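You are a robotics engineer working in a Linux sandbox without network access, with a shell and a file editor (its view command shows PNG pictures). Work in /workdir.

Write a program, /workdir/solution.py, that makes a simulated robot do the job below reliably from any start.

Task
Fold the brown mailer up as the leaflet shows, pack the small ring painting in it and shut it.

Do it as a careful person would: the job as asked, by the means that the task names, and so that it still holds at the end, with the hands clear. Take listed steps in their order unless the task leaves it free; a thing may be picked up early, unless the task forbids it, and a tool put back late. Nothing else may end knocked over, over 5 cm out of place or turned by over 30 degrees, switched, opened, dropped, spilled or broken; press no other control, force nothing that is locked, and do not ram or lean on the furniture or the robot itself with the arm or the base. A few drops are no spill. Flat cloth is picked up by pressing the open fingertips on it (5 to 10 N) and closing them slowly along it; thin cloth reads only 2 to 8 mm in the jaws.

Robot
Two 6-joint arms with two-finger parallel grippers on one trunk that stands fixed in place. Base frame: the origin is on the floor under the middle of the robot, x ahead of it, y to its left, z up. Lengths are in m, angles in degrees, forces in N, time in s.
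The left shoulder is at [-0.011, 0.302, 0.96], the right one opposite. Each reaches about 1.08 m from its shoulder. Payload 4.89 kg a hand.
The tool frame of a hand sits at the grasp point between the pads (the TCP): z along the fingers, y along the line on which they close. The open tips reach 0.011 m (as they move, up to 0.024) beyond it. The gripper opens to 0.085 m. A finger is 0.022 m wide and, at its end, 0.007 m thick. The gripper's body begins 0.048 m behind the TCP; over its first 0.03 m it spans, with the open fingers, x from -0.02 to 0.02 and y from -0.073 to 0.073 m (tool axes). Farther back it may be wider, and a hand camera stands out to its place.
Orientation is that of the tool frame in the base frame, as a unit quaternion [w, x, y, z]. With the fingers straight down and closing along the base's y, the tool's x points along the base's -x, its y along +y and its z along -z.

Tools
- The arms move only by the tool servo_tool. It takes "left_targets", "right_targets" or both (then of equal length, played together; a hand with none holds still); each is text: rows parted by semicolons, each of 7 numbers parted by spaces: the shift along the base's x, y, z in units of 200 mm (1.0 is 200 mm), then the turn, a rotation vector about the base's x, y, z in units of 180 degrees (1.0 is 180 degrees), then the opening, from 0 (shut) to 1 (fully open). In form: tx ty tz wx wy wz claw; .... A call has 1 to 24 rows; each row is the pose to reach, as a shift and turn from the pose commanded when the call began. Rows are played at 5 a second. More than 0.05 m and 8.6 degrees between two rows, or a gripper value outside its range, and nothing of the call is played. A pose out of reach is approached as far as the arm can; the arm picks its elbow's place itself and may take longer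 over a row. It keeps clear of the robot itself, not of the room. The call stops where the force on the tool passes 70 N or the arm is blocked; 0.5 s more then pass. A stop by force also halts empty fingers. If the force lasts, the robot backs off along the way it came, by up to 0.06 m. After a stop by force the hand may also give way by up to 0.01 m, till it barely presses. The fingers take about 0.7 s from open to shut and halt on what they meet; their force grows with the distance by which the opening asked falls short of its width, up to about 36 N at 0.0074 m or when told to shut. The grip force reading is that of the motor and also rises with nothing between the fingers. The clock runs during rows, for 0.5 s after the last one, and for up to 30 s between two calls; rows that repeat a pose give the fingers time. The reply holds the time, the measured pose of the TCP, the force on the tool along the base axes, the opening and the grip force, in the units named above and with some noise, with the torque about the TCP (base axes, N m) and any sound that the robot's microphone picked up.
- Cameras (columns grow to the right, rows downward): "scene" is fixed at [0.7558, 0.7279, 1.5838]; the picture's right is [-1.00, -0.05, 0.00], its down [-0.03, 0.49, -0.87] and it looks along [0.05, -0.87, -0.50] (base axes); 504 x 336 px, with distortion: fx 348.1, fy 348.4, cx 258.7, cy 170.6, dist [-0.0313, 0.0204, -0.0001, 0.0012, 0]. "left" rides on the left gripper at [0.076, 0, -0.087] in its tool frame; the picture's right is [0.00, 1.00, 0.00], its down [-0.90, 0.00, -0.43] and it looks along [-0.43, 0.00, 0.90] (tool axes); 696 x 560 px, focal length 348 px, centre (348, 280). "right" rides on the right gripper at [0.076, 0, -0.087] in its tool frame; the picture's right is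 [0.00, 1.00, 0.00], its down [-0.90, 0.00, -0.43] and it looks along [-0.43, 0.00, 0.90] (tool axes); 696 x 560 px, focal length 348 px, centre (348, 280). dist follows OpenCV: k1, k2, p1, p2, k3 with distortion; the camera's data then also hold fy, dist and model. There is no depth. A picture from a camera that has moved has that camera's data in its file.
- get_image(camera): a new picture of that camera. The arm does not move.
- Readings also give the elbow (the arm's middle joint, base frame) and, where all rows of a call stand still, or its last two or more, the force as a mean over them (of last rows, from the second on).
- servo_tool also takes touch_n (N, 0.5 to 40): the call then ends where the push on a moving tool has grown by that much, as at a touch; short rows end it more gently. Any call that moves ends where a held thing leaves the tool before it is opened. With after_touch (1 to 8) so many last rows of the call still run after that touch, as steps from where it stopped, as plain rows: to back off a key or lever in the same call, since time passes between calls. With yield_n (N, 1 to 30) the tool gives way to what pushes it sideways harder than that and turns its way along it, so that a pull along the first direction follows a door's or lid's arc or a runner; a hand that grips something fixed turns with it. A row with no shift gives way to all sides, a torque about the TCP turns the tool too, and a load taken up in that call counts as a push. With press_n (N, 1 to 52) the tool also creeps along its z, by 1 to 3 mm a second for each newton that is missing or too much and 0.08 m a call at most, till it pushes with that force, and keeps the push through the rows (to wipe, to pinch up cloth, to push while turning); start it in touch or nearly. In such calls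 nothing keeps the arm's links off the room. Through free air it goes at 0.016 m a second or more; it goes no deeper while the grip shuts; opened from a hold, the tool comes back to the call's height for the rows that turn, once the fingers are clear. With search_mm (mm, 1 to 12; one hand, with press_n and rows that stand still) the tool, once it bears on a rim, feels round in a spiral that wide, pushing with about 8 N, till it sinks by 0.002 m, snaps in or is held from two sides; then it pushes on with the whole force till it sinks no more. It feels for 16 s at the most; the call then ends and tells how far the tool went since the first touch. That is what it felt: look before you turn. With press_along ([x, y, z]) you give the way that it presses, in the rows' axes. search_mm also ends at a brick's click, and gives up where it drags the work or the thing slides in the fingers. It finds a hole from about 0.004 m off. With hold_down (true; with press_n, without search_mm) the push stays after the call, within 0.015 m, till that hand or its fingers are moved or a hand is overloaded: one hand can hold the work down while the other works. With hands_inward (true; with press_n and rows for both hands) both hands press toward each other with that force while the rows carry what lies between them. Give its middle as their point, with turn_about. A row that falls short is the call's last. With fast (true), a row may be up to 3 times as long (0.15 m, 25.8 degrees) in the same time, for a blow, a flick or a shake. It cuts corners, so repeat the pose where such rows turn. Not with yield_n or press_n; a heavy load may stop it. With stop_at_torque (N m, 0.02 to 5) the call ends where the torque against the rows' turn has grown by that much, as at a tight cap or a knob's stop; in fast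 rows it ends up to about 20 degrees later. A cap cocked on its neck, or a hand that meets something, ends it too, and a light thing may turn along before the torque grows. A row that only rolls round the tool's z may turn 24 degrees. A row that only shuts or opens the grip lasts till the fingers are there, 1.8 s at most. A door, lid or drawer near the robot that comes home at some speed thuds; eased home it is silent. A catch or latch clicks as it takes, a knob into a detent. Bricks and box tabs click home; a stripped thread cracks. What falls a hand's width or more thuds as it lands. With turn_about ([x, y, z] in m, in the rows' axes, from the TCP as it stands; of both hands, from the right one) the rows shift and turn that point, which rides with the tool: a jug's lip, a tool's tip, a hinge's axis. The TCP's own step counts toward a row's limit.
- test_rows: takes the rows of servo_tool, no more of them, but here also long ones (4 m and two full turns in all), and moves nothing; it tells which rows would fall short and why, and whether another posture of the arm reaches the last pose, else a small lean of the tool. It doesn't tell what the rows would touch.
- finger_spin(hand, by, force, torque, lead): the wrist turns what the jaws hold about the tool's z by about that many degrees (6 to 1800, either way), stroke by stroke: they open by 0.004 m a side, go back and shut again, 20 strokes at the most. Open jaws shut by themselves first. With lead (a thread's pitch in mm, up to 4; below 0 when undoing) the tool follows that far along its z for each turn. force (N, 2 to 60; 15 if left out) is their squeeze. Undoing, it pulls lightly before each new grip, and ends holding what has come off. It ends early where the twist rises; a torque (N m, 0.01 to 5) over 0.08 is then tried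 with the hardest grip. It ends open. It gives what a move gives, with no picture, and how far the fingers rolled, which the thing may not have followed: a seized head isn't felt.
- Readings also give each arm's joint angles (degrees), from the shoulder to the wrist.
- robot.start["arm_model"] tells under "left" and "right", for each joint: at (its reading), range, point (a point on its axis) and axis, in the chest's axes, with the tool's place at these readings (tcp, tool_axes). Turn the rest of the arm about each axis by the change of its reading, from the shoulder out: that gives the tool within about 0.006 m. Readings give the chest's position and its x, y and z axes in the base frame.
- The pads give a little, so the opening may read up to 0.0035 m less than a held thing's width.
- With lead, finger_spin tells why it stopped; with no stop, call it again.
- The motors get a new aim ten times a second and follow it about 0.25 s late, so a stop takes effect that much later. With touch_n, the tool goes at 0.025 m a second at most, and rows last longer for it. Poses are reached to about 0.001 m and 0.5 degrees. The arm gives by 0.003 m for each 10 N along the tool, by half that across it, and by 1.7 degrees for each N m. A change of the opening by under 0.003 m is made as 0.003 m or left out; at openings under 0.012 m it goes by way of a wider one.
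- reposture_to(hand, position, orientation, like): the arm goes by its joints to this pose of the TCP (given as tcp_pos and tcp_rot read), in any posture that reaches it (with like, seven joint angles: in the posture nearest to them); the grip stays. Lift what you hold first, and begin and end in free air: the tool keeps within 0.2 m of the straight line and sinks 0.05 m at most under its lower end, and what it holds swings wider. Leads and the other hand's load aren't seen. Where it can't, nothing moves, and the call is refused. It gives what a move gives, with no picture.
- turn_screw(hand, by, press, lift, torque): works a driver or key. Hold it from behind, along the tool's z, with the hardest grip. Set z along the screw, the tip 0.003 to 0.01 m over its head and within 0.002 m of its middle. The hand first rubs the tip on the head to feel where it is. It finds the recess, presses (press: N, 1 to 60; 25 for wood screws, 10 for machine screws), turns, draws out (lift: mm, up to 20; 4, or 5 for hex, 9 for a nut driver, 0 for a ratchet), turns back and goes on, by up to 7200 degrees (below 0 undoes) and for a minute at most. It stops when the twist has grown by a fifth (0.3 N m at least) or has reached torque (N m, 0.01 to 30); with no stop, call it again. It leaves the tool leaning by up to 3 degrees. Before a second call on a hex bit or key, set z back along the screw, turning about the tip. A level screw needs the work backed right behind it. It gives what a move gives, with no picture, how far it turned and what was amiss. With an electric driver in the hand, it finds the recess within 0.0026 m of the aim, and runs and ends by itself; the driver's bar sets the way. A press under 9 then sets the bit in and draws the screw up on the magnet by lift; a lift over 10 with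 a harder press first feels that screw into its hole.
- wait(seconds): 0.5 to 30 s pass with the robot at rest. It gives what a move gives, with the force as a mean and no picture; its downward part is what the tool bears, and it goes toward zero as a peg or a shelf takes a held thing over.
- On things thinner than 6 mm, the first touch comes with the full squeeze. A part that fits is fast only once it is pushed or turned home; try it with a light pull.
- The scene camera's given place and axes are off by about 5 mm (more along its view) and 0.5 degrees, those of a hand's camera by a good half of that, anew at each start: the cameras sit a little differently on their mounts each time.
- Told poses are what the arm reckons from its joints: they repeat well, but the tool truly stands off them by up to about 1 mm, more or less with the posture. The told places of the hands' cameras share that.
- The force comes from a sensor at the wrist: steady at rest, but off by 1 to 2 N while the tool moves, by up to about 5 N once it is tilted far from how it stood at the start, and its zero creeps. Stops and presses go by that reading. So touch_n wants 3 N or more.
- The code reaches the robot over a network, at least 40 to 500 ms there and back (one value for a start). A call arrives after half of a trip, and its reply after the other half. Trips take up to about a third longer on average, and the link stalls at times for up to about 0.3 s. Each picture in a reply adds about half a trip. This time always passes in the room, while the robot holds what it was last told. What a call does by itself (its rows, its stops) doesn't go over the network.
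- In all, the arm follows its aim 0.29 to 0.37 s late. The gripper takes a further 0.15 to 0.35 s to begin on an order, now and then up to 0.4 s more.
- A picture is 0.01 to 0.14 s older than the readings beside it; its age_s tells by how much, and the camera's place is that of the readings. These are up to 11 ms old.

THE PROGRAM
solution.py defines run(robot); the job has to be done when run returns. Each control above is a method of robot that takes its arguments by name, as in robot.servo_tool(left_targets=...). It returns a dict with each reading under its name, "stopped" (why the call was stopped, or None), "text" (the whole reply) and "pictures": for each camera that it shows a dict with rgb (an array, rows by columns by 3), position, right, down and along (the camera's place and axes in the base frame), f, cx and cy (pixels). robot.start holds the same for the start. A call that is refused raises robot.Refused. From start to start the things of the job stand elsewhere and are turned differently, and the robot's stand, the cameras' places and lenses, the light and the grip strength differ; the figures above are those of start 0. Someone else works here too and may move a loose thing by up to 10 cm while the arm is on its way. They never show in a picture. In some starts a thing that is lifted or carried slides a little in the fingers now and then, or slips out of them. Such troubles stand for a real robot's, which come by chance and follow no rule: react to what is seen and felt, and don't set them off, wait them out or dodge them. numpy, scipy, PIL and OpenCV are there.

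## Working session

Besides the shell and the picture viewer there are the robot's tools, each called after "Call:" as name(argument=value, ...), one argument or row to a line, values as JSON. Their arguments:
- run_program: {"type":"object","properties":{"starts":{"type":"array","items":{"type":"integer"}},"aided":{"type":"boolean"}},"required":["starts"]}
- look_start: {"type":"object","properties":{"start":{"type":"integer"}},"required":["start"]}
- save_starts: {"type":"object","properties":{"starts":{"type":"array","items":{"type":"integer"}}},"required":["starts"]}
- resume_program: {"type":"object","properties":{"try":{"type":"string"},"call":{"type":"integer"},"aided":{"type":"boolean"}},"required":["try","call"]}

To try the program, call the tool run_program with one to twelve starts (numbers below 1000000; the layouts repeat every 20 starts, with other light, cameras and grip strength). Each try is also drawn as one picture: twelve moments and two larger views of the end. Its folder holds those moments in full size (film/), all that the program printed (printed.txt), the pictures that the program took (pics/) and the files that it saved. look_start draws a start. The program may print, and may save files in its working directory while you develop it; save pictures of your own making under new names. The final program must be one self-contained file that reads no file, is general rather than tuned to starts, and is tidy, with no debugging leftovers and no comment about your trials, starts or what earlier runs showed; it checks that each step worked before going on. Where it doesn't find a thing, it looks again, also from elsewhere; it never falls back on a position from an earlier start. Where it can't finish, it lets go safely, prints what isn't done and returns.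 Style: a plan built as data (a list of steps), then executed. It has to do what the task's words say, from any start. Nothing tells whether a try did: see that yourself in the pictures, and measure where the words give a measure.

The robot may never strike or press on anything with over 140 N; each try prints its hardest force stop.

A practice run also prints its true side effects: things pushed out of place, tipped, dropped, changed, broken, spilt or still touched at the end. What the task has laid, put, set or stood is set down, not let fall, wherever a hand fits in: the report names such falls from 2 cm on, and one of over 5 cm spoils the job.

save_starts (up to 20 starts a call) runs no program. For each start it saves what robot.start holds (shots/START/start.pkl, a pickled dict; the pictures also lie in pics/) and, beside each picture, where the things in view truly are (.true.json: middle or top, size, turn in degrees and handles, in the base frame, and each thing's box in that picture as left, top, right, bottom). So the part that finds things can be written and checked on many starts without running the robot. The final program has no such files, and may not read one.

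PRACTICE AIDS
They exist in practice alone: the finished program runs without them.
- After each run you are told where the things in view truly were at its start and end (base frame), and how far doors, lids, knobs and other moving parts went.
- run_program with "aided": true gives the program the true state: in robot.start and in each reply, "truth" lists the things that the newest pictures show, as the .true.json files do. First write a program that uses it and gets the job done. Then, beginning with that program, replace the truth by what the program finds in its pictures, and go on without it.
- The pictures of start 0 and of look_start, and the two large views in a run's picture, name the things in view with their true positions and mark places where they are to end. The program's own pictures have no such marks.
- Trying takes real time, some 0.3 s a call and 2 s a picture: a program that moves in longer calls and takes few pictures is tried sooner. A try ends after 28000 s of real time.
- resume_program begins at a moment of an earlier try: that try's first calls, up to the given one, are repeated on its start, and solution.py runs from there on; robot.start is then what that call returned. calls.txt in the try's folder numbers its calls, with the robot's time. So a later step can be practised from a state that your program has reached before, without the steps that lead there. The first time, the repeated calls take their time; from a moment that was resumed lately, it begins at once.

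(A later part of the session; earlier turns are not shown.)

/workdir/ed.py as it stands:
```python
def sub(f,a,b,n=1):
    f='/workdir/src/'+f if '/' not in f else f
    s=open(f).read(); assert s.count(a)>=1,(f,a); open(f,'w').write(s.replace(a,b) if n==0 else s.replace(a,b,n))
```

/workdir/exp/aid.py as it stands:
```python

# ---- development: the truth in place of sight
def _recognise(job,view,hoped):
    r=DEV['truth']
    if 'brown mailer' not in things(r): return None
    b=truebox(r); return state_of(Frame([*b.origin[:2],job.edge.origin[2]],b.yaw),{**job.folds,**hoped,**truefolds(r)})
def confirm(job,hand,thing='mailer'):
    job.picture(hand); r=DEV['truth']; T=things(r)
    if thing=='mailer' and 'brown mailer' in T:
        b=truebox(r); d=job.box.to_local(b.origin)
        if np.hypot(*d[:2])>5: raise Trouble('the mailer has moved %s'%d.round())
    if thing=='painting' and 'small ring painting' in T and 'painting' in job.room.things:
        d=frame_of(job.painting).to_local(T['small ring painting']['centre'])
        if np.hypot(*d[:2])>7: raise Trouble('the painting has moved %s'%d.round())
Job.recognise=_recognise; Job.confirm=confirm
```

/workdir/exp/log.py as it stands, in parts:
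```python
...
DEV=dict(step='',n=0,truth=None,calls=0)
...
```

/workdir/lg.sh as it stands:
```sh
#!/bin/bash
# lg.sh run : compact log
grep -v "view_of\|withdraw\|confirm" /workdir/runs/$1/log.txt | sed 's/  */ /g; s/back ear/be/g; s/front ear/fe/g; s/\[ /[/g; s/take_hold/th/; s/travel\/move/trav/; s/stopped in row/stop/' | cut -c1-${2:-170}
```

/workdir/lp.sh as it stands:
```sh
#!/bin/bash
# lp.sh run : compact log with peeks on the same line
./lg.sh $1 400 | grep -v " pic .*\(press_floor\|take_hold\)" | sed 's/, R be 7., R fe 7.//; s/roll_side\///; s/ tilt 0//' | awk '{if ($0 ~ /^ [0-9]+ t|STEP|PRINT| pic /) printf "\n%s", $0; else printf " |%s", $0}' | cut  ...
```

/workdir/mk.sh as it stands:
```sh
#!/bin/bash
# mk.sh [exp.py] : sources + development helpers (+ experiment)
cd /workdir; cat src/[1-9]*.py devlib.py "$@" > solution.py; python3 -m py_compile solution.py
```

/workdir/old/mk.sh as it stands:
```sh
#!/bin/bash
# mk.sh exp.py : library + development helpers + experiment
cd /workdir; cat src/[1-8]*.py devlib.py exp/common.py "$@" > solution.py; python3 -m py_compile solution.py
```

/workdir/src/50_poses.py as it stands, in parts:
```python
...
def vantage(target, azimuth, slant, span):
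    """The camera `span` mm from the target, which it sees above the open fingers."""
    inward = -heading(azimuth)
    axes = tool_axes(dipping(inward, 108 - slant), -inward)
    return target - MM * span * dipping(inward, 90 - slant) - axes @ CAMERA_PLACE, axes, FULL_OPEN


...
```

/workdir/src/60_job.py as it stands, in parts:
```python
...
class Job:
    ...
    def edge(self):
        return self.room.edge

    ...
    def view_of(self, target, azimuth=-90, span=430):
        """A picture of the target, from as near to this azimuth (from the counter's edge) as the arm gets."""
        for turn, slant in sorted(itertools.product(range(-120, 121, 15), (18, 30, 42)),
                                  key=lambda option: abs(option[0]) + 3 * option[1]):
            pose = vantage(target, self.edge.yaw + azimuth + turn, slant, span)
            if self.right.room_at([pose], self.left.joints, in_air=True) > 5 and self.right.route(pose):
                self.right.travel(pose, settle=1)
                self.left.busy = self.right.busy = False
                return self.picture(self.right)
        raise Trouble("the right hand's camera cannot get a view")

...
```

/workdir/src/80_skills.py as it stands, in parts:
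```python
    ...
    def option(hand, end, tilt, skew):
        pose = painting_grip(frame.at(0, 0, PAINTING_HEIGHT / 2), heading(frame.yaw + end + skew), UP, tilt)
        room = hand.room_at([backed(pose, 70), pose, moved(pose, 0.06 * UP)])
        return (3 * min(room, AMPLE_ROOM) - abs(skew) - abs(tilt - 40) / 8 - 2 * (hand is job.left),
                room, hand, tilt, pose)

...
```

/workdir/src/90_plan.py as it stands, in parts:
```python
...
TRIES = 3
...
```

Call:
resume_program(
  try="062_start2",
  call=117,
  aided=true,
)

```text
start 2: the program ran to its end; ended at 365 s after 70 calls; force stops 0; side effects: none; picture: runs/070_start2/film.png
truly, at the start (base frame, m): brown mailer middle [0.745, -0.301, 0.913], turned -132.0 degrees; small ring painting middle [0.99, -0.064, 0.967], turned -8.0 degrees; brown mailer inside top [0.748, -0.304, 0.914], turned -132.0 degrees; brown mailer right front ear middle [0.602, -0.329, 0.913], turned to -0.0 degrees (shut 90.0, open 0.0); brown mailer right inner wall middle [0.625, -0.434, 0.913], turned to 0.0 degrees (shut 90.0, open 0.0); brown mailer right wall top middle [0.645, -0.412, 0.913], turned to -0.0 degrees (shut 90.0, open 0.0); brown mailer right outer wall middle [0.665, -0.39, 0.913], turned to -0.0 degrees (shut 90.0, open 0.0)
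truly, at the end (base frame, m): brown mailer middle [0.707, -0.204, 0.912], turned -45.0 degrees; small ring painting middle [0.99, -0.064, 0.967], turned -8.0 degrees; brown mailer inside top [0.71, -0.201, 0.914], turned -45.0 degrees; brown mailer left lid wing middle [0.682, -0.085, 1.027], turned to 0.0 degrees (shut 90.0, open 0.0); brown mailer left wall top middle [0.643, -0.14, 0.965], turned to 93.5 degrees (shut 90.0, open 0.0); brown mailer left outer wall middle [0.641, -0.137, 0.939], turned to 89.5 degrees (shut 90.0, open 0.0); brown mailer left front ear middle [0.619, -0.164, 0.937], turned to 89.5 degrees (shut 90.0, open 0.0); brown mailer left inner wall middle [0.646, -0.142, 0.939], turned to 85.7 degrees (shut 90.0, open 0.0); brown mailer left back ear middle [0.668, -0.115, 0.939], turned to 89.5 degrees (shut 90.0, open 0.0); brown mailer tuck flap middle [0.757, -0.154, 1.108], turned to 0.0 degrees (shut 90.0, open 0.0); brown mailer lid middle [0.754, -0.157, 1.025], turned to -1.5 degrees (shut 90.0, open 0.0); brown mailer front wall middle [0.663, -0.247, 0.939], turned to 90.7 degrees (shut 90.0, open 0.0); brown mailer back wall middle [0.751, -0.16, 0.939], turned to 88.4 degrees (shut 90.0, open 0.0); brown mailer right lid wing middle [0.826, -0.228, 1.027], turned to -1.4 degrees (shut 90.0, open 0.0); brown mailer right front ear middle [0.75, -0.296, 0.937], turned to 78.4 degrees (shut 90.0, open 0.0); brown mailer right back ear middle [0.799, -0.246, 0.939], turned to 79.0 degrees (shut 90.0, open 0.0)
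truly, parts that move: brown mailer right front ear turns from 90 (shut) to 0 (open) degrees: -0 at the start, -0 to 129.1 on the way, 78.4 at the end; brown mailer right inner wall turns from 90 (shut) to 0 (open) degrees: 0 at the start, -0.4 to 0 on the way, -0.4 at the end; brown mailer right wall top turns from 90 (shut) to 0 (open) degrees: -0 at the start, -0.3 to -0 on the way, -0.3 at the end; brown mailer right outer wall turns from 90 (shut) to 0 (open) degrees: -0 at the start, -0 to 0.5 on the way, 0.5 at the end; brown mailer left inner wall turns from 90 (shut) to 0 (open) degrees: 0 at the start, -0.1 to 109.4 on the way, 85.7 at the end; brown mailer left wall top turns from 90 (shut) to 0 (open) degrees: 0 at the start, 0 to 93.5 on the way, 93.5 at the end; brown mailer left outer wall turns from 90 (shut) to 0 (open) degrees: 0.2 at the start, -1.9 to 90.5 on the way, 89.5 at the end; brown mailer left front ear turns from 90 (shut) to 0 (open) degrees: 79.2 at the start, 79 to 90 on the way, 89.5 at the end
The mailer is folded, packed and shut.
```

```bash
cd /workdir && ./lp.sh 070_start2 | sed 's/roll_side\///; s/hold_ears\///' | tail -34
```

```text
 136 t299 r move [74.6 0.6 49.3] w58.8 [2.7 -1.3 6.4]  | back 88, front 92, L fe 79, lid -3, R be 110, R fe 112 box [-0.1 -0.1] 0.2 
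 138 t302 r move [66.5 -0.1 49.6] w67.7 [2.6 -1.8 6.2]  | back 86, front 92, L be 78, L fe 79, R be 125, R fe 129 box [-0.1 -0.1] 0.2 
 140 t304 r press [68.4 -0.7 47.7] w70.7 [2.1 -5. 16.4]  | back 86, front 92, L fe 79, lid -3, R be 122, R fe 124 box [-0.1 -0.1] 0.2 
 142 t307 l let_go/grip [-188.7 -8.6 2.6] w31.8 [-1.6 -1.2 -0.4]  | back 88, front 92, L fe 79, L outer -2, lid -8, R be 123, R fe 120 box [-0.1 -0.1] 0.2 
 144 t309 l let_go/mv/move [-233.2 -7.9 2.1] w31.8 [-1.5 -1.8 -0.3] 
 145 t311 l travel/mv/move [-229.7 -7.9 -20.2] w0.0 [-1.9 -1.7 0.1]  | back 88, front 92, L fe 79, L outer -2, lid -9, R be 123, R fe 120 box [-0.1 -0.1] 0.2 
 147 t313 l mv/move [-172.3 -8.1 33. ] w0.0 [-4. -1.6 -1.2]  | back 88, front 90, L be 78, L fe 80, L inner 9, L outer 18, L top 11, lid -9, R be 123, R fe 119 box [-0. 0.1] 0.1 
 149 t316 l mv/move [-115.5 -8.5 57.7] w0.0 [-3.5 -2. 0.4]  | back 88, front 91, L be 88, L fe 89, L inner 2, L outer 70, lid -9, R be 123, R fe 119 box [-0.3 0.4] 0.1 
 151 t318 l mv/move [-96.7 -8.2 60.4] w30.0 [-3.7 -1.3 -0.5]  | back 88, front 91, L be 90, L fe 90, L outer 90, lid -9, R be 123, R fe 119 box [-0. 0.4] 0.1 
 153 t320 l mv/move [-98.5 -7.9 70.6] w67.0 [-4. -1.2 -1.6]  | back 88, front 91, L be 90, L fe 90, L outer 90, lid -9, R be 123, R fe 119 box [0.1 0.2] 0.2 
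 155 t323 l mv/move [-82.9 -7.4 66. ] w59.9 [-4.3 -0.5 0.8]  | back 88, front 91, L be 90, L fe 90, L inner 13, L outer 90, lid -10, R be 123, R fe 119 box [-0. 0.1] 0.2 
 157 t325 l mv/move [-72.9 -7.7 54.2] w54.0 [-1.7 -1. 2.1]  | back 88, front 91, L be 90, L fe 90, L inner 13, L outer 90, lid -10, R be 123, R fe 119 box [-0. 0.1] 0.2 
 159 t327 l mv/move [-72. -7.6 51.5] w51.4 [0.1 -1.1 2.2]  | back 88, front 91, L be 90, L fe 90, L inner 12, L outer 90, lid -10, R be 123, R fe 119 box [-0. 0.1] 0.2 
 161 t330 r press [79.4 1.1 43.7] w66.2 [-2.3 -2.3 13.3]  | back 89, front 91, L be 90, L fe 90, L inner 11, L outer 90, R be 104, R fe 99 box [-0. 0.1] 0.2 
 163 t332 l mv/move [-72.1 -7.6 38.7] w44.4 [0.1 -0.6 3.8]  | back 89, front 91, L be 90, L fe 90, L inner 14, L outer 90, R be 103, R fe 98 box [0.3 0.1] 0.2 
 165 t334 l mv/move [-72. -7.8 18.7] w45.1 [-2.4 -0.2 6.1]  | back 89, front 91, L be 90, L fe 90, L inner 34, L outer 90, R be 103, R fe 98 box [0.3 0.1] 0.2 
 167 t338 l mv/move [-90.8 -7.8 12.6] w9.2 [5.4 0.5 6.1]  | back 88, front 91, L be 90, L fe 90, L inner 109, L outer 90, R be 101, R fe 97 box [-0.4 -0.1] 0.3 
 169 t342 l grip [-90.9 -8. 13.6] w30.3 [1. 0.2 1. ]  | back 88, front 91, L be 90, L fe 90, L inner 102, L outer 90, R be 101, R fe 97 box [-0.4 0.2] 0.2 
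 171 t344 l mv/move [-86.1 -7.8 65.9] w0.0 [-0. 0. 0.9]  | back 88, front 91, L be 90, L fe 90, L inner 101, L outer 90, R be 101, R fe 97 box [-0.6 0.4] 0.2 
 173 t346 l touch [-86.1 -7.3 57.2] w0.0 [0.5 0.5 2. ] heard:click, click stop 1 (left:  | back 88, front 91, L be 90, L fe 90, L inner 97, L outer 90, R be 101, R fe 96 box [-0.6 0.4] 0.2 
 175 t349 l press [-85. -7.7 55.5] w0.0 [0.1 0.4 16.7]  | back 88, front 91, L be 90, L fe 90, L inner 86, L outer 90, R be 101, R fe 97 box [-0.6 0.4] 0.2 
 177 t350 l rise/mv/move [-86.3 -7.8 73.3] w0.0 [0.2 0.1 0.6]  | back 88, front 91, L be 90, L fe 90, L inner 86, L outer 90, R be 101, R fe 96 box [-0.6 0.4] 0.2 
 179 t352 l mv/move [-230.1 -8.3 100. ] w0.0 [-1. -0.1 0. ]  | back 88, front 91, L inner 86, L outer 90, lid -5, R be 100, R fe 96 box [-0.6 0.4] 0.2 
 181 t355 r leave_floor/rise/move [79.7 0.2 54.1] w62.9 [0.6 -1.1 -0.7]  | back 88, front 91, L inner 86, L outer 90 box [-0.4 1.3] 0.3 
 183 t357 r leave_floor/move [79.6 0. 183.9] w62.9 [1.2 -1.1 -0.2]  | back 88, front 91, L be 90, L fe 90, L inner 86, L outer 90, L top 94 box [-0.5 1.3] 0.3 
 pic 22 right look back 88, front 91, L be 90, L fe 90, L inner 86, L outer 90, L top 94 ([0.707, -0.204, 0.912], -45.0, 0) 
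STEP 7 roll the other side wall over and lock it calls 187
STEP 8 stand the painting in the box calls 187
STEP 9 lay the painting flat calls 187
STEP 10 fold one wing of the lid in calls 187
STEP 11 fold the other wing in calls 187
STEP 12 fold the flap calls 187
STEP 13 shut the lid calls 187
PRINT The mailer is folded, packed and shut.
```

```bash
cd /workdir && cat > exp/x.py <<'E'
DEV.update(resume=('070_start2',7)); TRIES=1
E
./mk.sh exp/log.py exp/aid.py exp/x.py
```

```text
(no output)
```

Call:
resume_program(
  try="070_start2",
  call=187,
  aided=true,
)

```text
start 2: the program ran to its end; ended at 716 s after 150 calls; force stops 0; side effects: none; picture: runs/071_start2/film.png
truly, at the start (base frame, m): brown mailer middle [0.745, -0.301, 0.913], turned -132.0 degrees; small ring painting middle [0.99, -0.064, 0.967], turned -8.0 degrees; brown mailer inside top [0.748, -0.304, 0.914], turned -132.0 degrees; brown mailer right front ear middle [0.602, -0.329, 0.913], turned to -0.0 degrees (shut 90.0, open 0.0); brown mailer right inner wall middle [0.625, -0.434, 0.913], turned to 0.0 degrees (shut 90.0, open 0.0); brown mailer right wall top middle [0.645, -0.412, 0.913], turned to -0.0 degrees (shut 90.0, open 0.0); brown mailer right outer wall middle [0.665, -0.39, 0.913], turned to -0.0 degrees (shut 90.0, open 0.0)
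truly, at the end (base frame, m): brown mailer middle [0.575, -0.334, 0.912], turned -75.0 degrees; small ring painting middle [0.585, -0.331, 0.922], turned 105.0 degrees; brown mailer inside top [0.579, -0.333, 0.914], turned -75.0 degrees; brown mailer left wall top middle [0.552, -0.247, 0.965], turned to 93.4 degrees (shut 90.0, open 0.0); brown mailer left outer wall middle [0.551, -0.244, 0.939], turned to 89.5 degrees (shut 90.0, open 0.0); brown mailer left lid wing middle [0.554, -0.255, 0.944], turned to 88.8 degrees (shut 90.0, open 0.0); brown mailer left inner wall middle [0.553, -0.251, 0.939], turned to 85.8 degrees (shut 90.0, open 0.0); brown mailer front wall middle [0.516, -0.35, 0.939], turned to 89.1 degrees (shut 90.0, open 0.0); brown mailer lid middle [0.576, -0.334, 0.963], turned to 90.8 degrees (shut 90.0, open 0.0); brown mailer tuck flap middle [0.519, -0.349, 0.938], turned to 88.7 degrees (shut 90.0, open 0.0); brown mailer back wall middle [0.634, -0.318, 0.939], turned to 91.4 degrees (shut 90.0, open 0.0); brown mailer right lid wing middle [0.596, -0.414, 0.944], turned to 88.8 degrees (shut 90.0, open 0.0); brown mailer right wall top middle [0.599, -0.421, 0.965], turned to 93.2 degrees (shut 90.0, open 0.0); brown mailer right front ear middle [0.565, -0.43, 0.938], turned to 89.5 degrees (shut 90.0, open 0.0); brown mailer right inner wall middle [0.598, -0.418, 0.939], turned to 86.0 degrees (shut 90.0, open 0.0); brown mailer right outer wall middle [0.6, -0.424, 0.939], turned to 89.5 degrees (shut 90.0, open 0.0)
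truly, parts that move: brown mailer right front ear turns from 90 (shut) to 0 (open) degrees: -0 at the start, -0 to 129.1 on the way, 89.5 at the end; brown mailer right inner wall turns from 90 (shut) to 0 (open) degrees: 0 at the start, -0.4 to 108.5 on the way, 86 at the end; brown mailer right wall top turns from 90 (shut) to 0 (open) degrees: -0 at the start, -0.3 to 93.3 on the way, 93.2 at the end; brown mailer right outer wall turns from 90 (shut) to 0 (open) degrees: -0 at the start, -0 to 90.5 on the way, 89.5 at the end; brown mailer left inner wall turns from 90 (shut) to 0 (open) degrees: 0 at the start, -0.1 to 109.4 on the way, 85.8 at the end; brown mailer left wall top turns from 90 (shut) to 0 (open) degrees: 0 at the start, 0 to 99.5 on the way, 93.4 at the end; brown mailer left outer wall turns from 90 (shut) to 0 (open) degrees: 0.2 at the start, -1.9 to 90.5 on the way, 89.5 at the end; brown mailer left front ear turns from 90 (shut) to 0 (open) degrees: 79.2 at the start, 79 to 90 on the way, 89.5 at the end
The mailer is folded, packed and shut.
```

```bash
cd /workdir && ./lp.sh 071_start2 170 | grep -v "/trav \[" 
```

```text
STEP 7 roll the other side wall over and lock it calls 188
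 192 t379 r th/approach/touch [0.2 -61.1 22.7] w32.6 [0.6 -0.8 -0.4] 
 193 t381 r stroke/th/grip [0.2 -61. 21.9] w3.0 [0.5 -0.9 -0.2] 
 194 t386 r bring/stroke/move [-27.3 53.3 22.4] w3.0 [0.2 -0.6 -0.5] 
 195 t388 r bring/stroke/move [1.2 60.1 22.2] w3.0 [0.3 -0.3 -0.3] 
 196 t390 r stroke/let_go/grip [0.1 -61.5 22.8] w30.0 [-0.4 0.7 -0.4] 
 197 t392 r stroke/let_go/move [0.2 -59.8 113.2] w30.0 [-0.5 0.6 -0.4] 
 pic 24 right look back 88, front 91, L inner 86, L top 94 ([0.707, -0.205, 0.912], 135.0, 0) 
 203 t404 r hold_floor/press_floor/move [-37.9 -9.5 74.9] w0.0 [-1.6 1.8 0.1] 
 204 t407 r press_floor/approach/touch [-38.3 -10.3 13.7] w0.0 [-1.5 1.5 0.2] 
 205 t409 r hold_floor/press_floor/touch [-38.3 -10.1 6.3] w0.0 [-1. 1.7 1.4] stop 1 (righ: 
 206 t411 r hold_floor/press_floor/press [-38.3 -10. 5.8] w0.0 [0.8 3.7 17.1] 
 207 t416 l trav [228. -5.3 -1.3] w0.0 [1.9 1.1 0. ] 
 208 t419 l trav [230. -7.2 -20.3] w0.0 [1.8 1.4 0.1] 
 209 t423 l move [99.1 -7.4 70.8] w66.2 [4.1 1.7 -1.3] 
 210 t426 l move [72.5 -7.6 52.1] w52.9 [1.6 1. 2. ] 
 211 t428 l move [72.1 -7.2 39.5] w44.8 [-0.4 -0.5 3.5] 
 212 t430 l move [71.9 -7. 18. ] w44.8 [-0.6 -0.1 3.5] 
 213 t434 l move [89.8 -7.5 12.7] w9.2 [-8.1 0.7 5.9] 
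 214 t437 l grip [89.5 -7.6 13.2] w29.6 [-0.9 0.1 1.2] 
 215 t439 l move [86.9 -7.4 66.2] w0.0 [-0.2 0.1 1. ] 
 216 t441 l touch [86.8 -7.5 57.4] w0.0 [0.3 0.1 1.6] heard:click, click stop 1 (left: 
 217 t443 l press [85.8 -7.5 55.5] w0.0 [-0.2 0.1 16.9] 
 218 t445 l rise/move [87.2 -7.2 74.2] w0.0 [-0.1 0.4 1.1] 
 219 t446 l move [230.1 -8.4 100.5] w0.0 [-0. 0.6 0.8] 
 220 t448 r leave_floor/rise/move [-38. -9.7 10.7] w0.0 [-1.4 1.7 -0.4] 
 221 t449 r leave_floor/move [-38.8 -9.9 141.2] w0.0 [-1.1 1.8 0. ] 
 pic 26 right look back 89, front 89, L inner 86, L top 94, R be 90, R fe 90, R inner 86, R outer 90, R top 93 ([0.707, -0.205, 0.912], 135.0, 0) 
STEP 8 stand the painting in the box calls 224
 227 t467 r th/approach/touch [0.3 -62.4 23.5] w32.6 [-0.8 0.9 -0.1] 
 228 t470 r stroke/th/grip [0.3 -62.4 22.8] w3.0 [-0.5 0.8 0. ] 
 229 t475 r bring/stroke/move [29.4 234. 22.7] w3.0 [-0.2 0.8 -0.3] 
 230 t477 r stroke/let_go/grip [0.2 -61.2 23.3] w30.0 [0.4 -0.4 -0.4] 
 231 t478 r stroke/let_go/move [-0.2 -62.8 113.6] w30.0 [0.7 -0.4 -0.5] 
 pic 28 right look back 89, front 90, L be 90, L fe 90, L inner 86, L outer 90, L top 94, R inner 86, R top 93 ([0.58, -0.333, 0.912], -75.0, 0) [[0.99, -0.064, 0.967], -
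 pic 29 right look_for_painting [[0.99, -0.064, 0.967], -8.0, 90]
 pic 30 right look_for_painting [[0.99, -0.064, 0.967], -8.0, 90]
 241 t501 r th/approach/touch [-166.8 429.9 86.2] w50.3 [-1.6 -1.2 0.4] 
 242 t504 r stand_painting/th/grip [-166. 431.8 83.9] w16.6 [-1.5 -1.1 0.3] 
 243 t505 r stand_painting/move [-166.2 432.2 113.3] w16.6 [-1.3 -1.3 -0.8] 
 244 t506 r stand_painting/move [-165.9 431.5 143. ] w16.6 [-1.2 -0.5 -0.9] 
 248 t522 r stand_painting/touch [37.9 -54.8 74. ] w16.6 [2.4 -2.3 1.9] stop 1 (righ: 
 249 t524 r stand_painting/let_go/grip [38.6 -55.1 74.7] w34.0 [2.2 -2.5 1.6] 
 250 t525 r stand_painting/let_go/move [96.3 -77.2 140.1] w34.0 [1.9 -2. 1.1] 
 pic 32 right look back 89, front 90, L be 90, L fe 90, L inner 86, L outer 90, L top 94, R inner 86, R top 93 ([0.58, -0.333, 0.912], -75.0, 0) [[0.533, -0.345, 0.959], 
STEP 9 lay the painting flat calls 252
 255 t535 r th/approach/touch [-0.5 -55.9 74.7] w35.9 [-0.2 -0.8 0.3] 
 256 t537 r lay_painting/th/grip [-0.4 -55.5 73.7] w16.6 [-0.2 -0.9 0.3] 
 257 t539 r lay_painting/move [-0.3 -0.9 63.1] w16.6 [-0.6 -1.6 1. ] 
 258 t540 r lay_painting/touch [-0.5 -0.5 58.9] w16.6 [-0.8 -0.9 1.5] stop 1 (righ: 
 259 t542 r lay_painting/move [0.9 -0.1 61. ] w21.1 [-0.4 -1.5 0.8] 
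 260 t544 r lay_painting/move [0.6 -3. 57. ] w29.2 [-0.5 -1.2 0.3] 
 261 t545 r lay_painting/move [-0.1 -5.2 50.3] w37.4 [-0.4 -1.5 0.1] 
 262 t547 r lay_painting/move [0.1 -5. 41.6] w45.1 [-0.1 -0.6 0.1] 
 263 t548 r lay_painting/move [0.3 -4.5 33.5] w52.5 [0.6 -0.4 0. ] 
 264 t550 r lay_painting/move [0.4 -3.8 26.5] w57.3 [0.6 -0.4 -0.3] 
 265 t552 r lay_painting/move [0.2 1.2 20.2] w62.5 [0.8 -1.8 1.1] 
 266 t554 r lay_painting/move [0.2 -4.6 140.1] w62.5 [0.7 -0.2 -0.5] 
 pic 34 right look back 89, front 90, L be 90, L fe 90, L inner 86, L outer 90, L top 94, R inner 86, R top 93 ([0.581, -0.332, 0.912], -75.0, 0) [[0.593, -0.329, 0.922],
STEP 10 fold one wing of the lid in calls 268
 272 t569 l th/approach/touch [-15.3 61.7 164.9] w40.0 [0.3 -1.3 0.6] 
 273 t571 l fold_wing/th/grip [-14.7 61.9 163.4] w3.0 [-0.1 -1.2 0.7] 
 274 t576 r fold_wing/move [63.4 33.6 120.8] w0.0 [5.6 -3. 1.1] 
 275 t579 r fold_wing/move [63.3 33.7 120.8] w0.0 [5.5 -2.9 1.2] 
 276 t581 r fold_wing/move [183.2 39.8 120.6] w0.0 [2.6 -1.9 1.4] 
 277 t583 l fold_wing/let_go/grip [-15.6 61.9 164.9] w40.0 [0. -1.1 -0. ] 
 278 t584 l fold_wing/let_go/move [-49.1 62.3 237.8] w40.0 [-0.3 -1.5 0.3] 
 279 t586 l fold_wing/move [-136.1 11.5 237.2] w40.0 [-0.1 -1.2 0.1] 
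 pic 36 right look back 90, front 90, L inner 86, L outer 90, L top 94, R be 90, R inner 86, R lid wing 82, R outer 90, R top 93 ([0.581, -0.332, 0.912], -75.0, 0) 
STEP 11 fold the other wing in calls 281
 286 t605 r th/approach/touch [15.7 61.1 164.8] w40.3 [1.1 -0.8 0.5] 
 287 t607 r fold_wing/th/grip [15.4 61.2 163.2] w3.0 [1.1 -0.7 0.3] 
 288 t612 l fold_wing/move [-62.3 35.7 121.3] w0.0 [-2.9 -4. -0.2] 
 289 t615 l fold_wing/move [-62.3 35.7 121.3] w0.0 [-2.8 -4. -0.1] 
 290 t617 l fold_wing/move [-180. 39.7 120.1] w0.0 [-0.1 -2.9 0.1] 
 291 t619 r fold_wing/let_go/grip [15.6 61.2 165.2] w40.0 [1. -0.6 0.2] 
 292 t620 r fold_wing/let_go/move [30. 61.2 243.3] w40.0 [1.4 -1. -0.5] 
 293 t622 l fold_wing/move [-266.7 -10.3 120.9] w0.0 [-0.2 -2.8 0.1] 
 pic 38 right look back 90, front 90, L inner 86, L lid wing 83, L outer 90, L top 94, R fe 90, R inner 86, R lid wing 82, R outer 90, R top 93 ([0.58, -0.332, 0.912], -7
STEP 12 fold the flap calls 296
 301 t643 l th/approach/touch [-41.9 -61.4 33.7] w24.1 [-0.2 -1.2 0.2] 
 302 t645 l fold_flap/th/grip [-41.9 -61.4 33.5] w3.0 [-0.6 -1.2 0.7] 
 305 t651 r th/approach/touch [0.7 61.3 185.8] w36.3 [0.6 -0.7 0. ] 
 306 t653 r fold_flap/th/grip [0.7 61.3 184.6] w3.0 [0.3 -0.7 -0.1] 
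 307 t658 r fold_flap/move [-0.2 87.7 170.3] w3.0 [-1. -3.8 5.4] 
 308 t660 r fold_flap/move [0.7 52.9 180.3] w3.0 [-2.8 -1.3 2.6] 
 309 t662 r fold_flap/let_go/grip [0.7 52.4 180.6] w30.0 [-0.9 -1.3 1.5] 
 310 t663 r fold_flap/let_go/move [0.5 1.7 211.7] w30.0 [-0.7 -1.1 1.1] 
 311 t665 l fold_flap/let_go/grip [-42. -61.4 33.9] w24.1 [-0.2 -1.4 0.2] 
 312 t666 l fold_flap/let_go/move [-72.5 -61.2 85.5] w24.1 [0.1 -0.9 -0.1] 
 313 t668 l fold_flap/move [-172.3 -61.7 86. ] w24.1 [-0.3 -1.4 0.2] 
 pic 41 right look back 89, front 90, L inner 86, L lid wing 83, L outer 90, L top 94, R fe 90, R inner 86, R lid wing 82, R outer 90, R top 93, tuck flap 54 ([0.58, -0.3
STEP 13 shut the lid calls 316
 319 t682 r shut_lid/approach/touch [0.5 72.3 179.2] w69.9 [2. 0.5 0. ] 
 320 t684 r shut_lid/move [0.5 36.3 163.1] w69.9 [2.7 1.5 0.3] 
 321 t686 r shut_lid/move [0.2 12.2 144.7] w62.5 [2.9 1.3 2. ] 
 322 t687 r shut_lid/move [0.2 9.6 139.7] w55.9 [2.4 1. 3.4] 
 323 t689 r shut_lid/move [0.3 10.2 136.8] w50.0 [1.6 -0.4 3.2] stop 2 (righ: 
 324 t690 r shut_lid/move [0.2 10.3 134.3] w50.0 [2.3 -0.8 4.1] 
 325 t692 r shut_lid/move [0. 11.3 130.6] w42.5 [2.5 -1.5 4.9] 
 326 t694 r shut_lid/move [-0.3 -10.1 109.7] w43.3 [0.8 0.7 2.2] 
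 327 t696 r shut_lid/move [-0.3 -24.6 82.1] w43.3 [0. -0.2 2.9] 
 328 t697 r shut_lid/move [-0.2 -28.5 63.2] w43.7 [-0.6 0.7 2.7] 
 329 t699 r shut_lid/move [-0.1 -36.6 69.2] w54.8 [0.7 0.5 2.4] 
 330 t701 r shut_lid/move [0.2 -44.5 71.7] w70.7 [0.1 -0. 0.4] 
 331 t702 r shut_lid/touch [0.3 -46.7 53.5] w71.0 [0.6 -1.2 3.5] 
 332 t705 r shut_lid/press [0.2 -44.2 50.6] w73.6 [0.1 2.8 11.2] 
 333 t707 r shut_lid/rise/move [0.2 -46.3 52.9] w71.0 [0.7 1.3 2.6] 
 334 t708 r shut_lid/move [0.1 -47.3 131.4] w70.3 [0.9 -0.2 -0.9] 
 pic 43 right look back 91, front 89, L inner 86, L lid wing 89, L outer 90, L top 93, lid 91, R fe 90, R inner 86, R lid wing 89, R outer 90, R top 93, tuck flap 89 ([0.
PRINT The mailer is folded, packed and shut.
```

View /workdir/runs/071_start2/film.png

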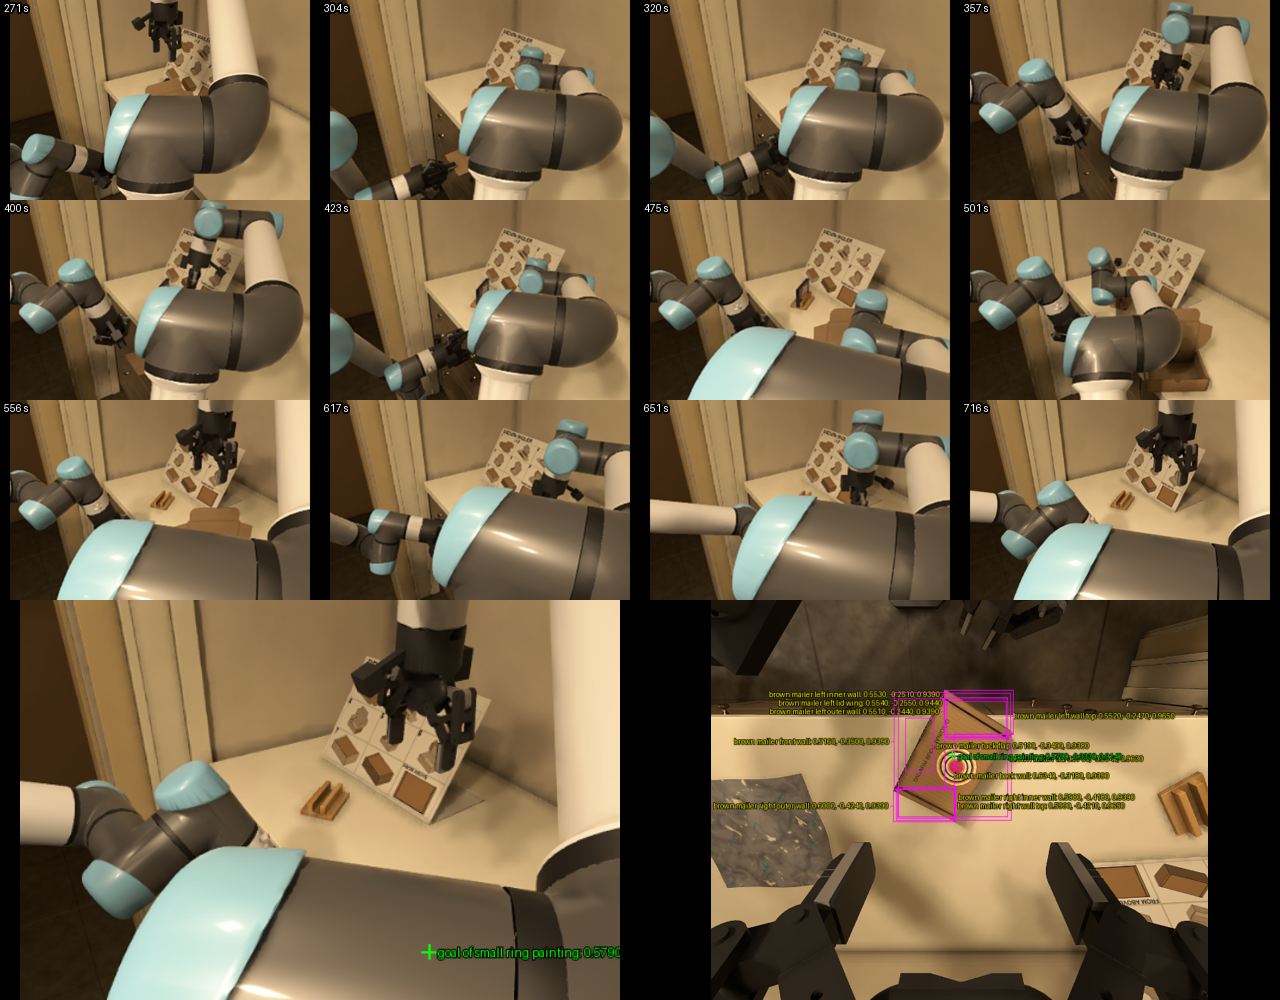

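```bash
cd /workdir && mkdir -p bak && cp -r src bak/src_071 && cat > exp/x.py <<'E'
TRIES=2
E
./mk.sh exp/log.py exp/aid.py exp/x.py; cat fakeall.sh; time ./fakeall.sh 2>&1 | cut -c1-200
```

```text
#!/bin/bash
cd /workdir; ./py fake.py 0 1 2 3 4 5 6 7 8 9 > /tmp/f1.txt 2>&1 & 
cd /workdir; ./py fake.py 10 11 12 13 14 15 16 17 18 19 > /tmp/f2.txt 2>&1; wait; cat /tmp/f1.txt /tmp/f2.txt | sed 's/calls [0-9]* pics [0-9]* //'
0 t=535 cpu 7 (-51,70,-90)g93 (-51,69,90)g98 (-51,69,-90)g143 (128,70,60)g126 P | 12:arms 18 slack 24 counter 38
1 t=557 cpu 9 (64,63,-83)g116 (65,69,-90)g126 (65,70,90)g122 (65,70,-90)g177 (95,70,60)g200 P | 12:arms 18 slack 21 counter 38
2 t=559 cpu 9 (15,44,-63)g118 (26,70,-90)g149 (26,70,90)g161 (26,70,-90)g218 (146,70,60)g209 P | 12:arms 19 slack 26 counter 38
3 t=559 cpu 10 (92,49,-69)g85 (100,70,-90)g74 (100,70,90)g216 (100,70,-90)g273 (100,70,60)g244 P | 12:arms 20 slack 22 counter 38
4 t=567 cpu 8 (71,18,26)g140 (51,31,-48)g99 (65,70,-90)g62 (65,70,90)g221 (65,70,-90)g268 (95,70,60)g210 P | 12:arms 19 slack 21 counter 38
5 t=555 cpu 9 (57,49,-69)g107 (42,70,-90)g123 (42,70,90)g119 (42,70,-90)g176 (132,70,60)g223 P | 12:arms 17 slack 25 counter 38
6 t=550 cpu 7 (-7,19,-29)g68 (-2,69,-90)g26 (-2,69,90)g154 (-2,69,-90)g210 (87,70,60)g116 P | 12:arms 19 slack 21 counter 38
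7 t=565 cpu 9 (0,50,-69)g98 (10,70,-90)g114 (10,70,90)g126 (10,70,-90)g183 (100,69,60)g203 P | 12:arms 19 slack 22 counter 38
8 t=545 cpu 7 (-42,69,-90)g67 (-42,69,90)g134 (-42,69,-90)g188 (77,70,60)g127 P | 12:arms 19 slack 20 counter 38
9 t=141 cpu 13 (457,13,12)g96 (437,12,-7)g123 (411,22,-35)g106 (421,31,-48)g68 (430,49,-69)g34 (388,56,-76)g77 (407,63,-83)g59 (507,69,-90)g-5 | FAIL 2 fold the front wall up: the right hand's camera 
10 t=532 cpu 9 (68,69,90)g234 (68,69,-90)g265 (158,70,75)g160 P | 12:arms 15 slack 27 counter 38
11 t=552 cpu 10 (53,69,-90)g73 (53,69,90)g227 (53,69,-90)g278 (83,70,60)g221 P | 12:arms 19 slack 20 counter 38
12 t=566 cpu 8 (70,49,-69)g63 (71,70,-90)g53 (71,69,90)g118 (71,69,-90)g173 (131,70,60)g173 P | 12:arms 19 slack 25 counter 38
13 t=352 cpu 6 (-47,69,-90)g74 (-47,69,90)g161 (-47,69,-90)g207 (102,70,60)g105 | FAIL 8 stand the painting in the box: the right hand's camera cannot get a view
14 t=557 cpu 9 (64,50,-69)g116 (74,70,-90)g100 (74,70,90)g161 (74,70,-90)g216 (164,70,60)g189 P | 12:arms 18 slack 28 counter 38
15 t=543 cpu 7 (88,69,-90)g86 (88,69,90)g168 (88,69,-90)g219 (148,70,60)g205 P | 12:arms 19 slack 26 counter 38
16 t=570 cpu 8 (74,49,-69)g100 (84,70,-90)g89 (84,70,90)g179 (84,70,-90)g249 (114,70,60)g236 P | 12:arms 17 slack 23 counter 38
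17 t=548 cpu 8 (-63,49,-69)g115 (-52,69,-90)g126 (-52,69,90)g154 (-52,69,-90)g209 (97,70,60)g156 P | 12:arms 20 slack 22 counter 38
18 t=536 cpu 8 (75,69,-90)g99 (75,69,90)g142 (75,69,-90)g197 (165,70,60)g189 P | 12:arms 19 slack 28 counter 38
19 t=571 cpu 10 (82,16,-22)g103 (82,49,-69)g142 (93,70,-90)g184 (93,70,90)g180 (93,70,-90)g235 (153,70,60)g236 P | 12:arms 19 slack 26 counter 38
real	1m29.651s
user	2m34.167s
sys	0m0.353s
```

```bash
cd /workdir && cat > /tmp/e.py <<'E'
from ed import sub
sub('src/60_job.py','''        for turn, slant in sorted(itertools.product(range(-120, 121, 15), (18, 30, 42)),
                                  key=lambda option: abs(option[0]) + 3 * option[1]):
            pose = vantage(target, self.edge.yaw + azimuth + turn, slant, span)
''','''        for turn, slant, more in sorted(itertools.product(range(-120, 121, 15), (18, 30, 42), (0, 100, 200)),
                                        key=lambda option: abs(option[0]) + 3 * option[1] + option[2]):
            pose = vantage(target, self.edge.yaw + azimuth + turn, slant, span + more)
''')
E
./py /tmp/e.py; ./py fake.py 13 8 9| cut -c1-300; ./mk.sh exp/log.py exp/aid.py exp/x.py
```

```text
13 t=547 calls 240 pics 37 cpu 6 (-47,69,-90)g74 (-47,69,90)g161 (-47,69,-90)g207 (102,70,60)g105 P | 12:arms 18 slack 22 counter 38
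8 t=545 calls 240 pics 37 cpu 8 (-42,69,-90)g67 (-42,69,90)g134 (-42,69,-90)g188 (77,70,60)g127 P | 12:arms 19 slack 20 counter 38
9 t=141 calls 72 pics 17 cpu 13 (457,13,12)g96 (437,12,-7)g123 (411,22,-35)g106 (421,31,-48)g68 (430,49,-69)g34 (388,56,-76)g77 (407,63,-83)g59 (507,69,-90)g-5 | FAIL 2 fold the front wall up: the right hand's camera cannot get a view
```

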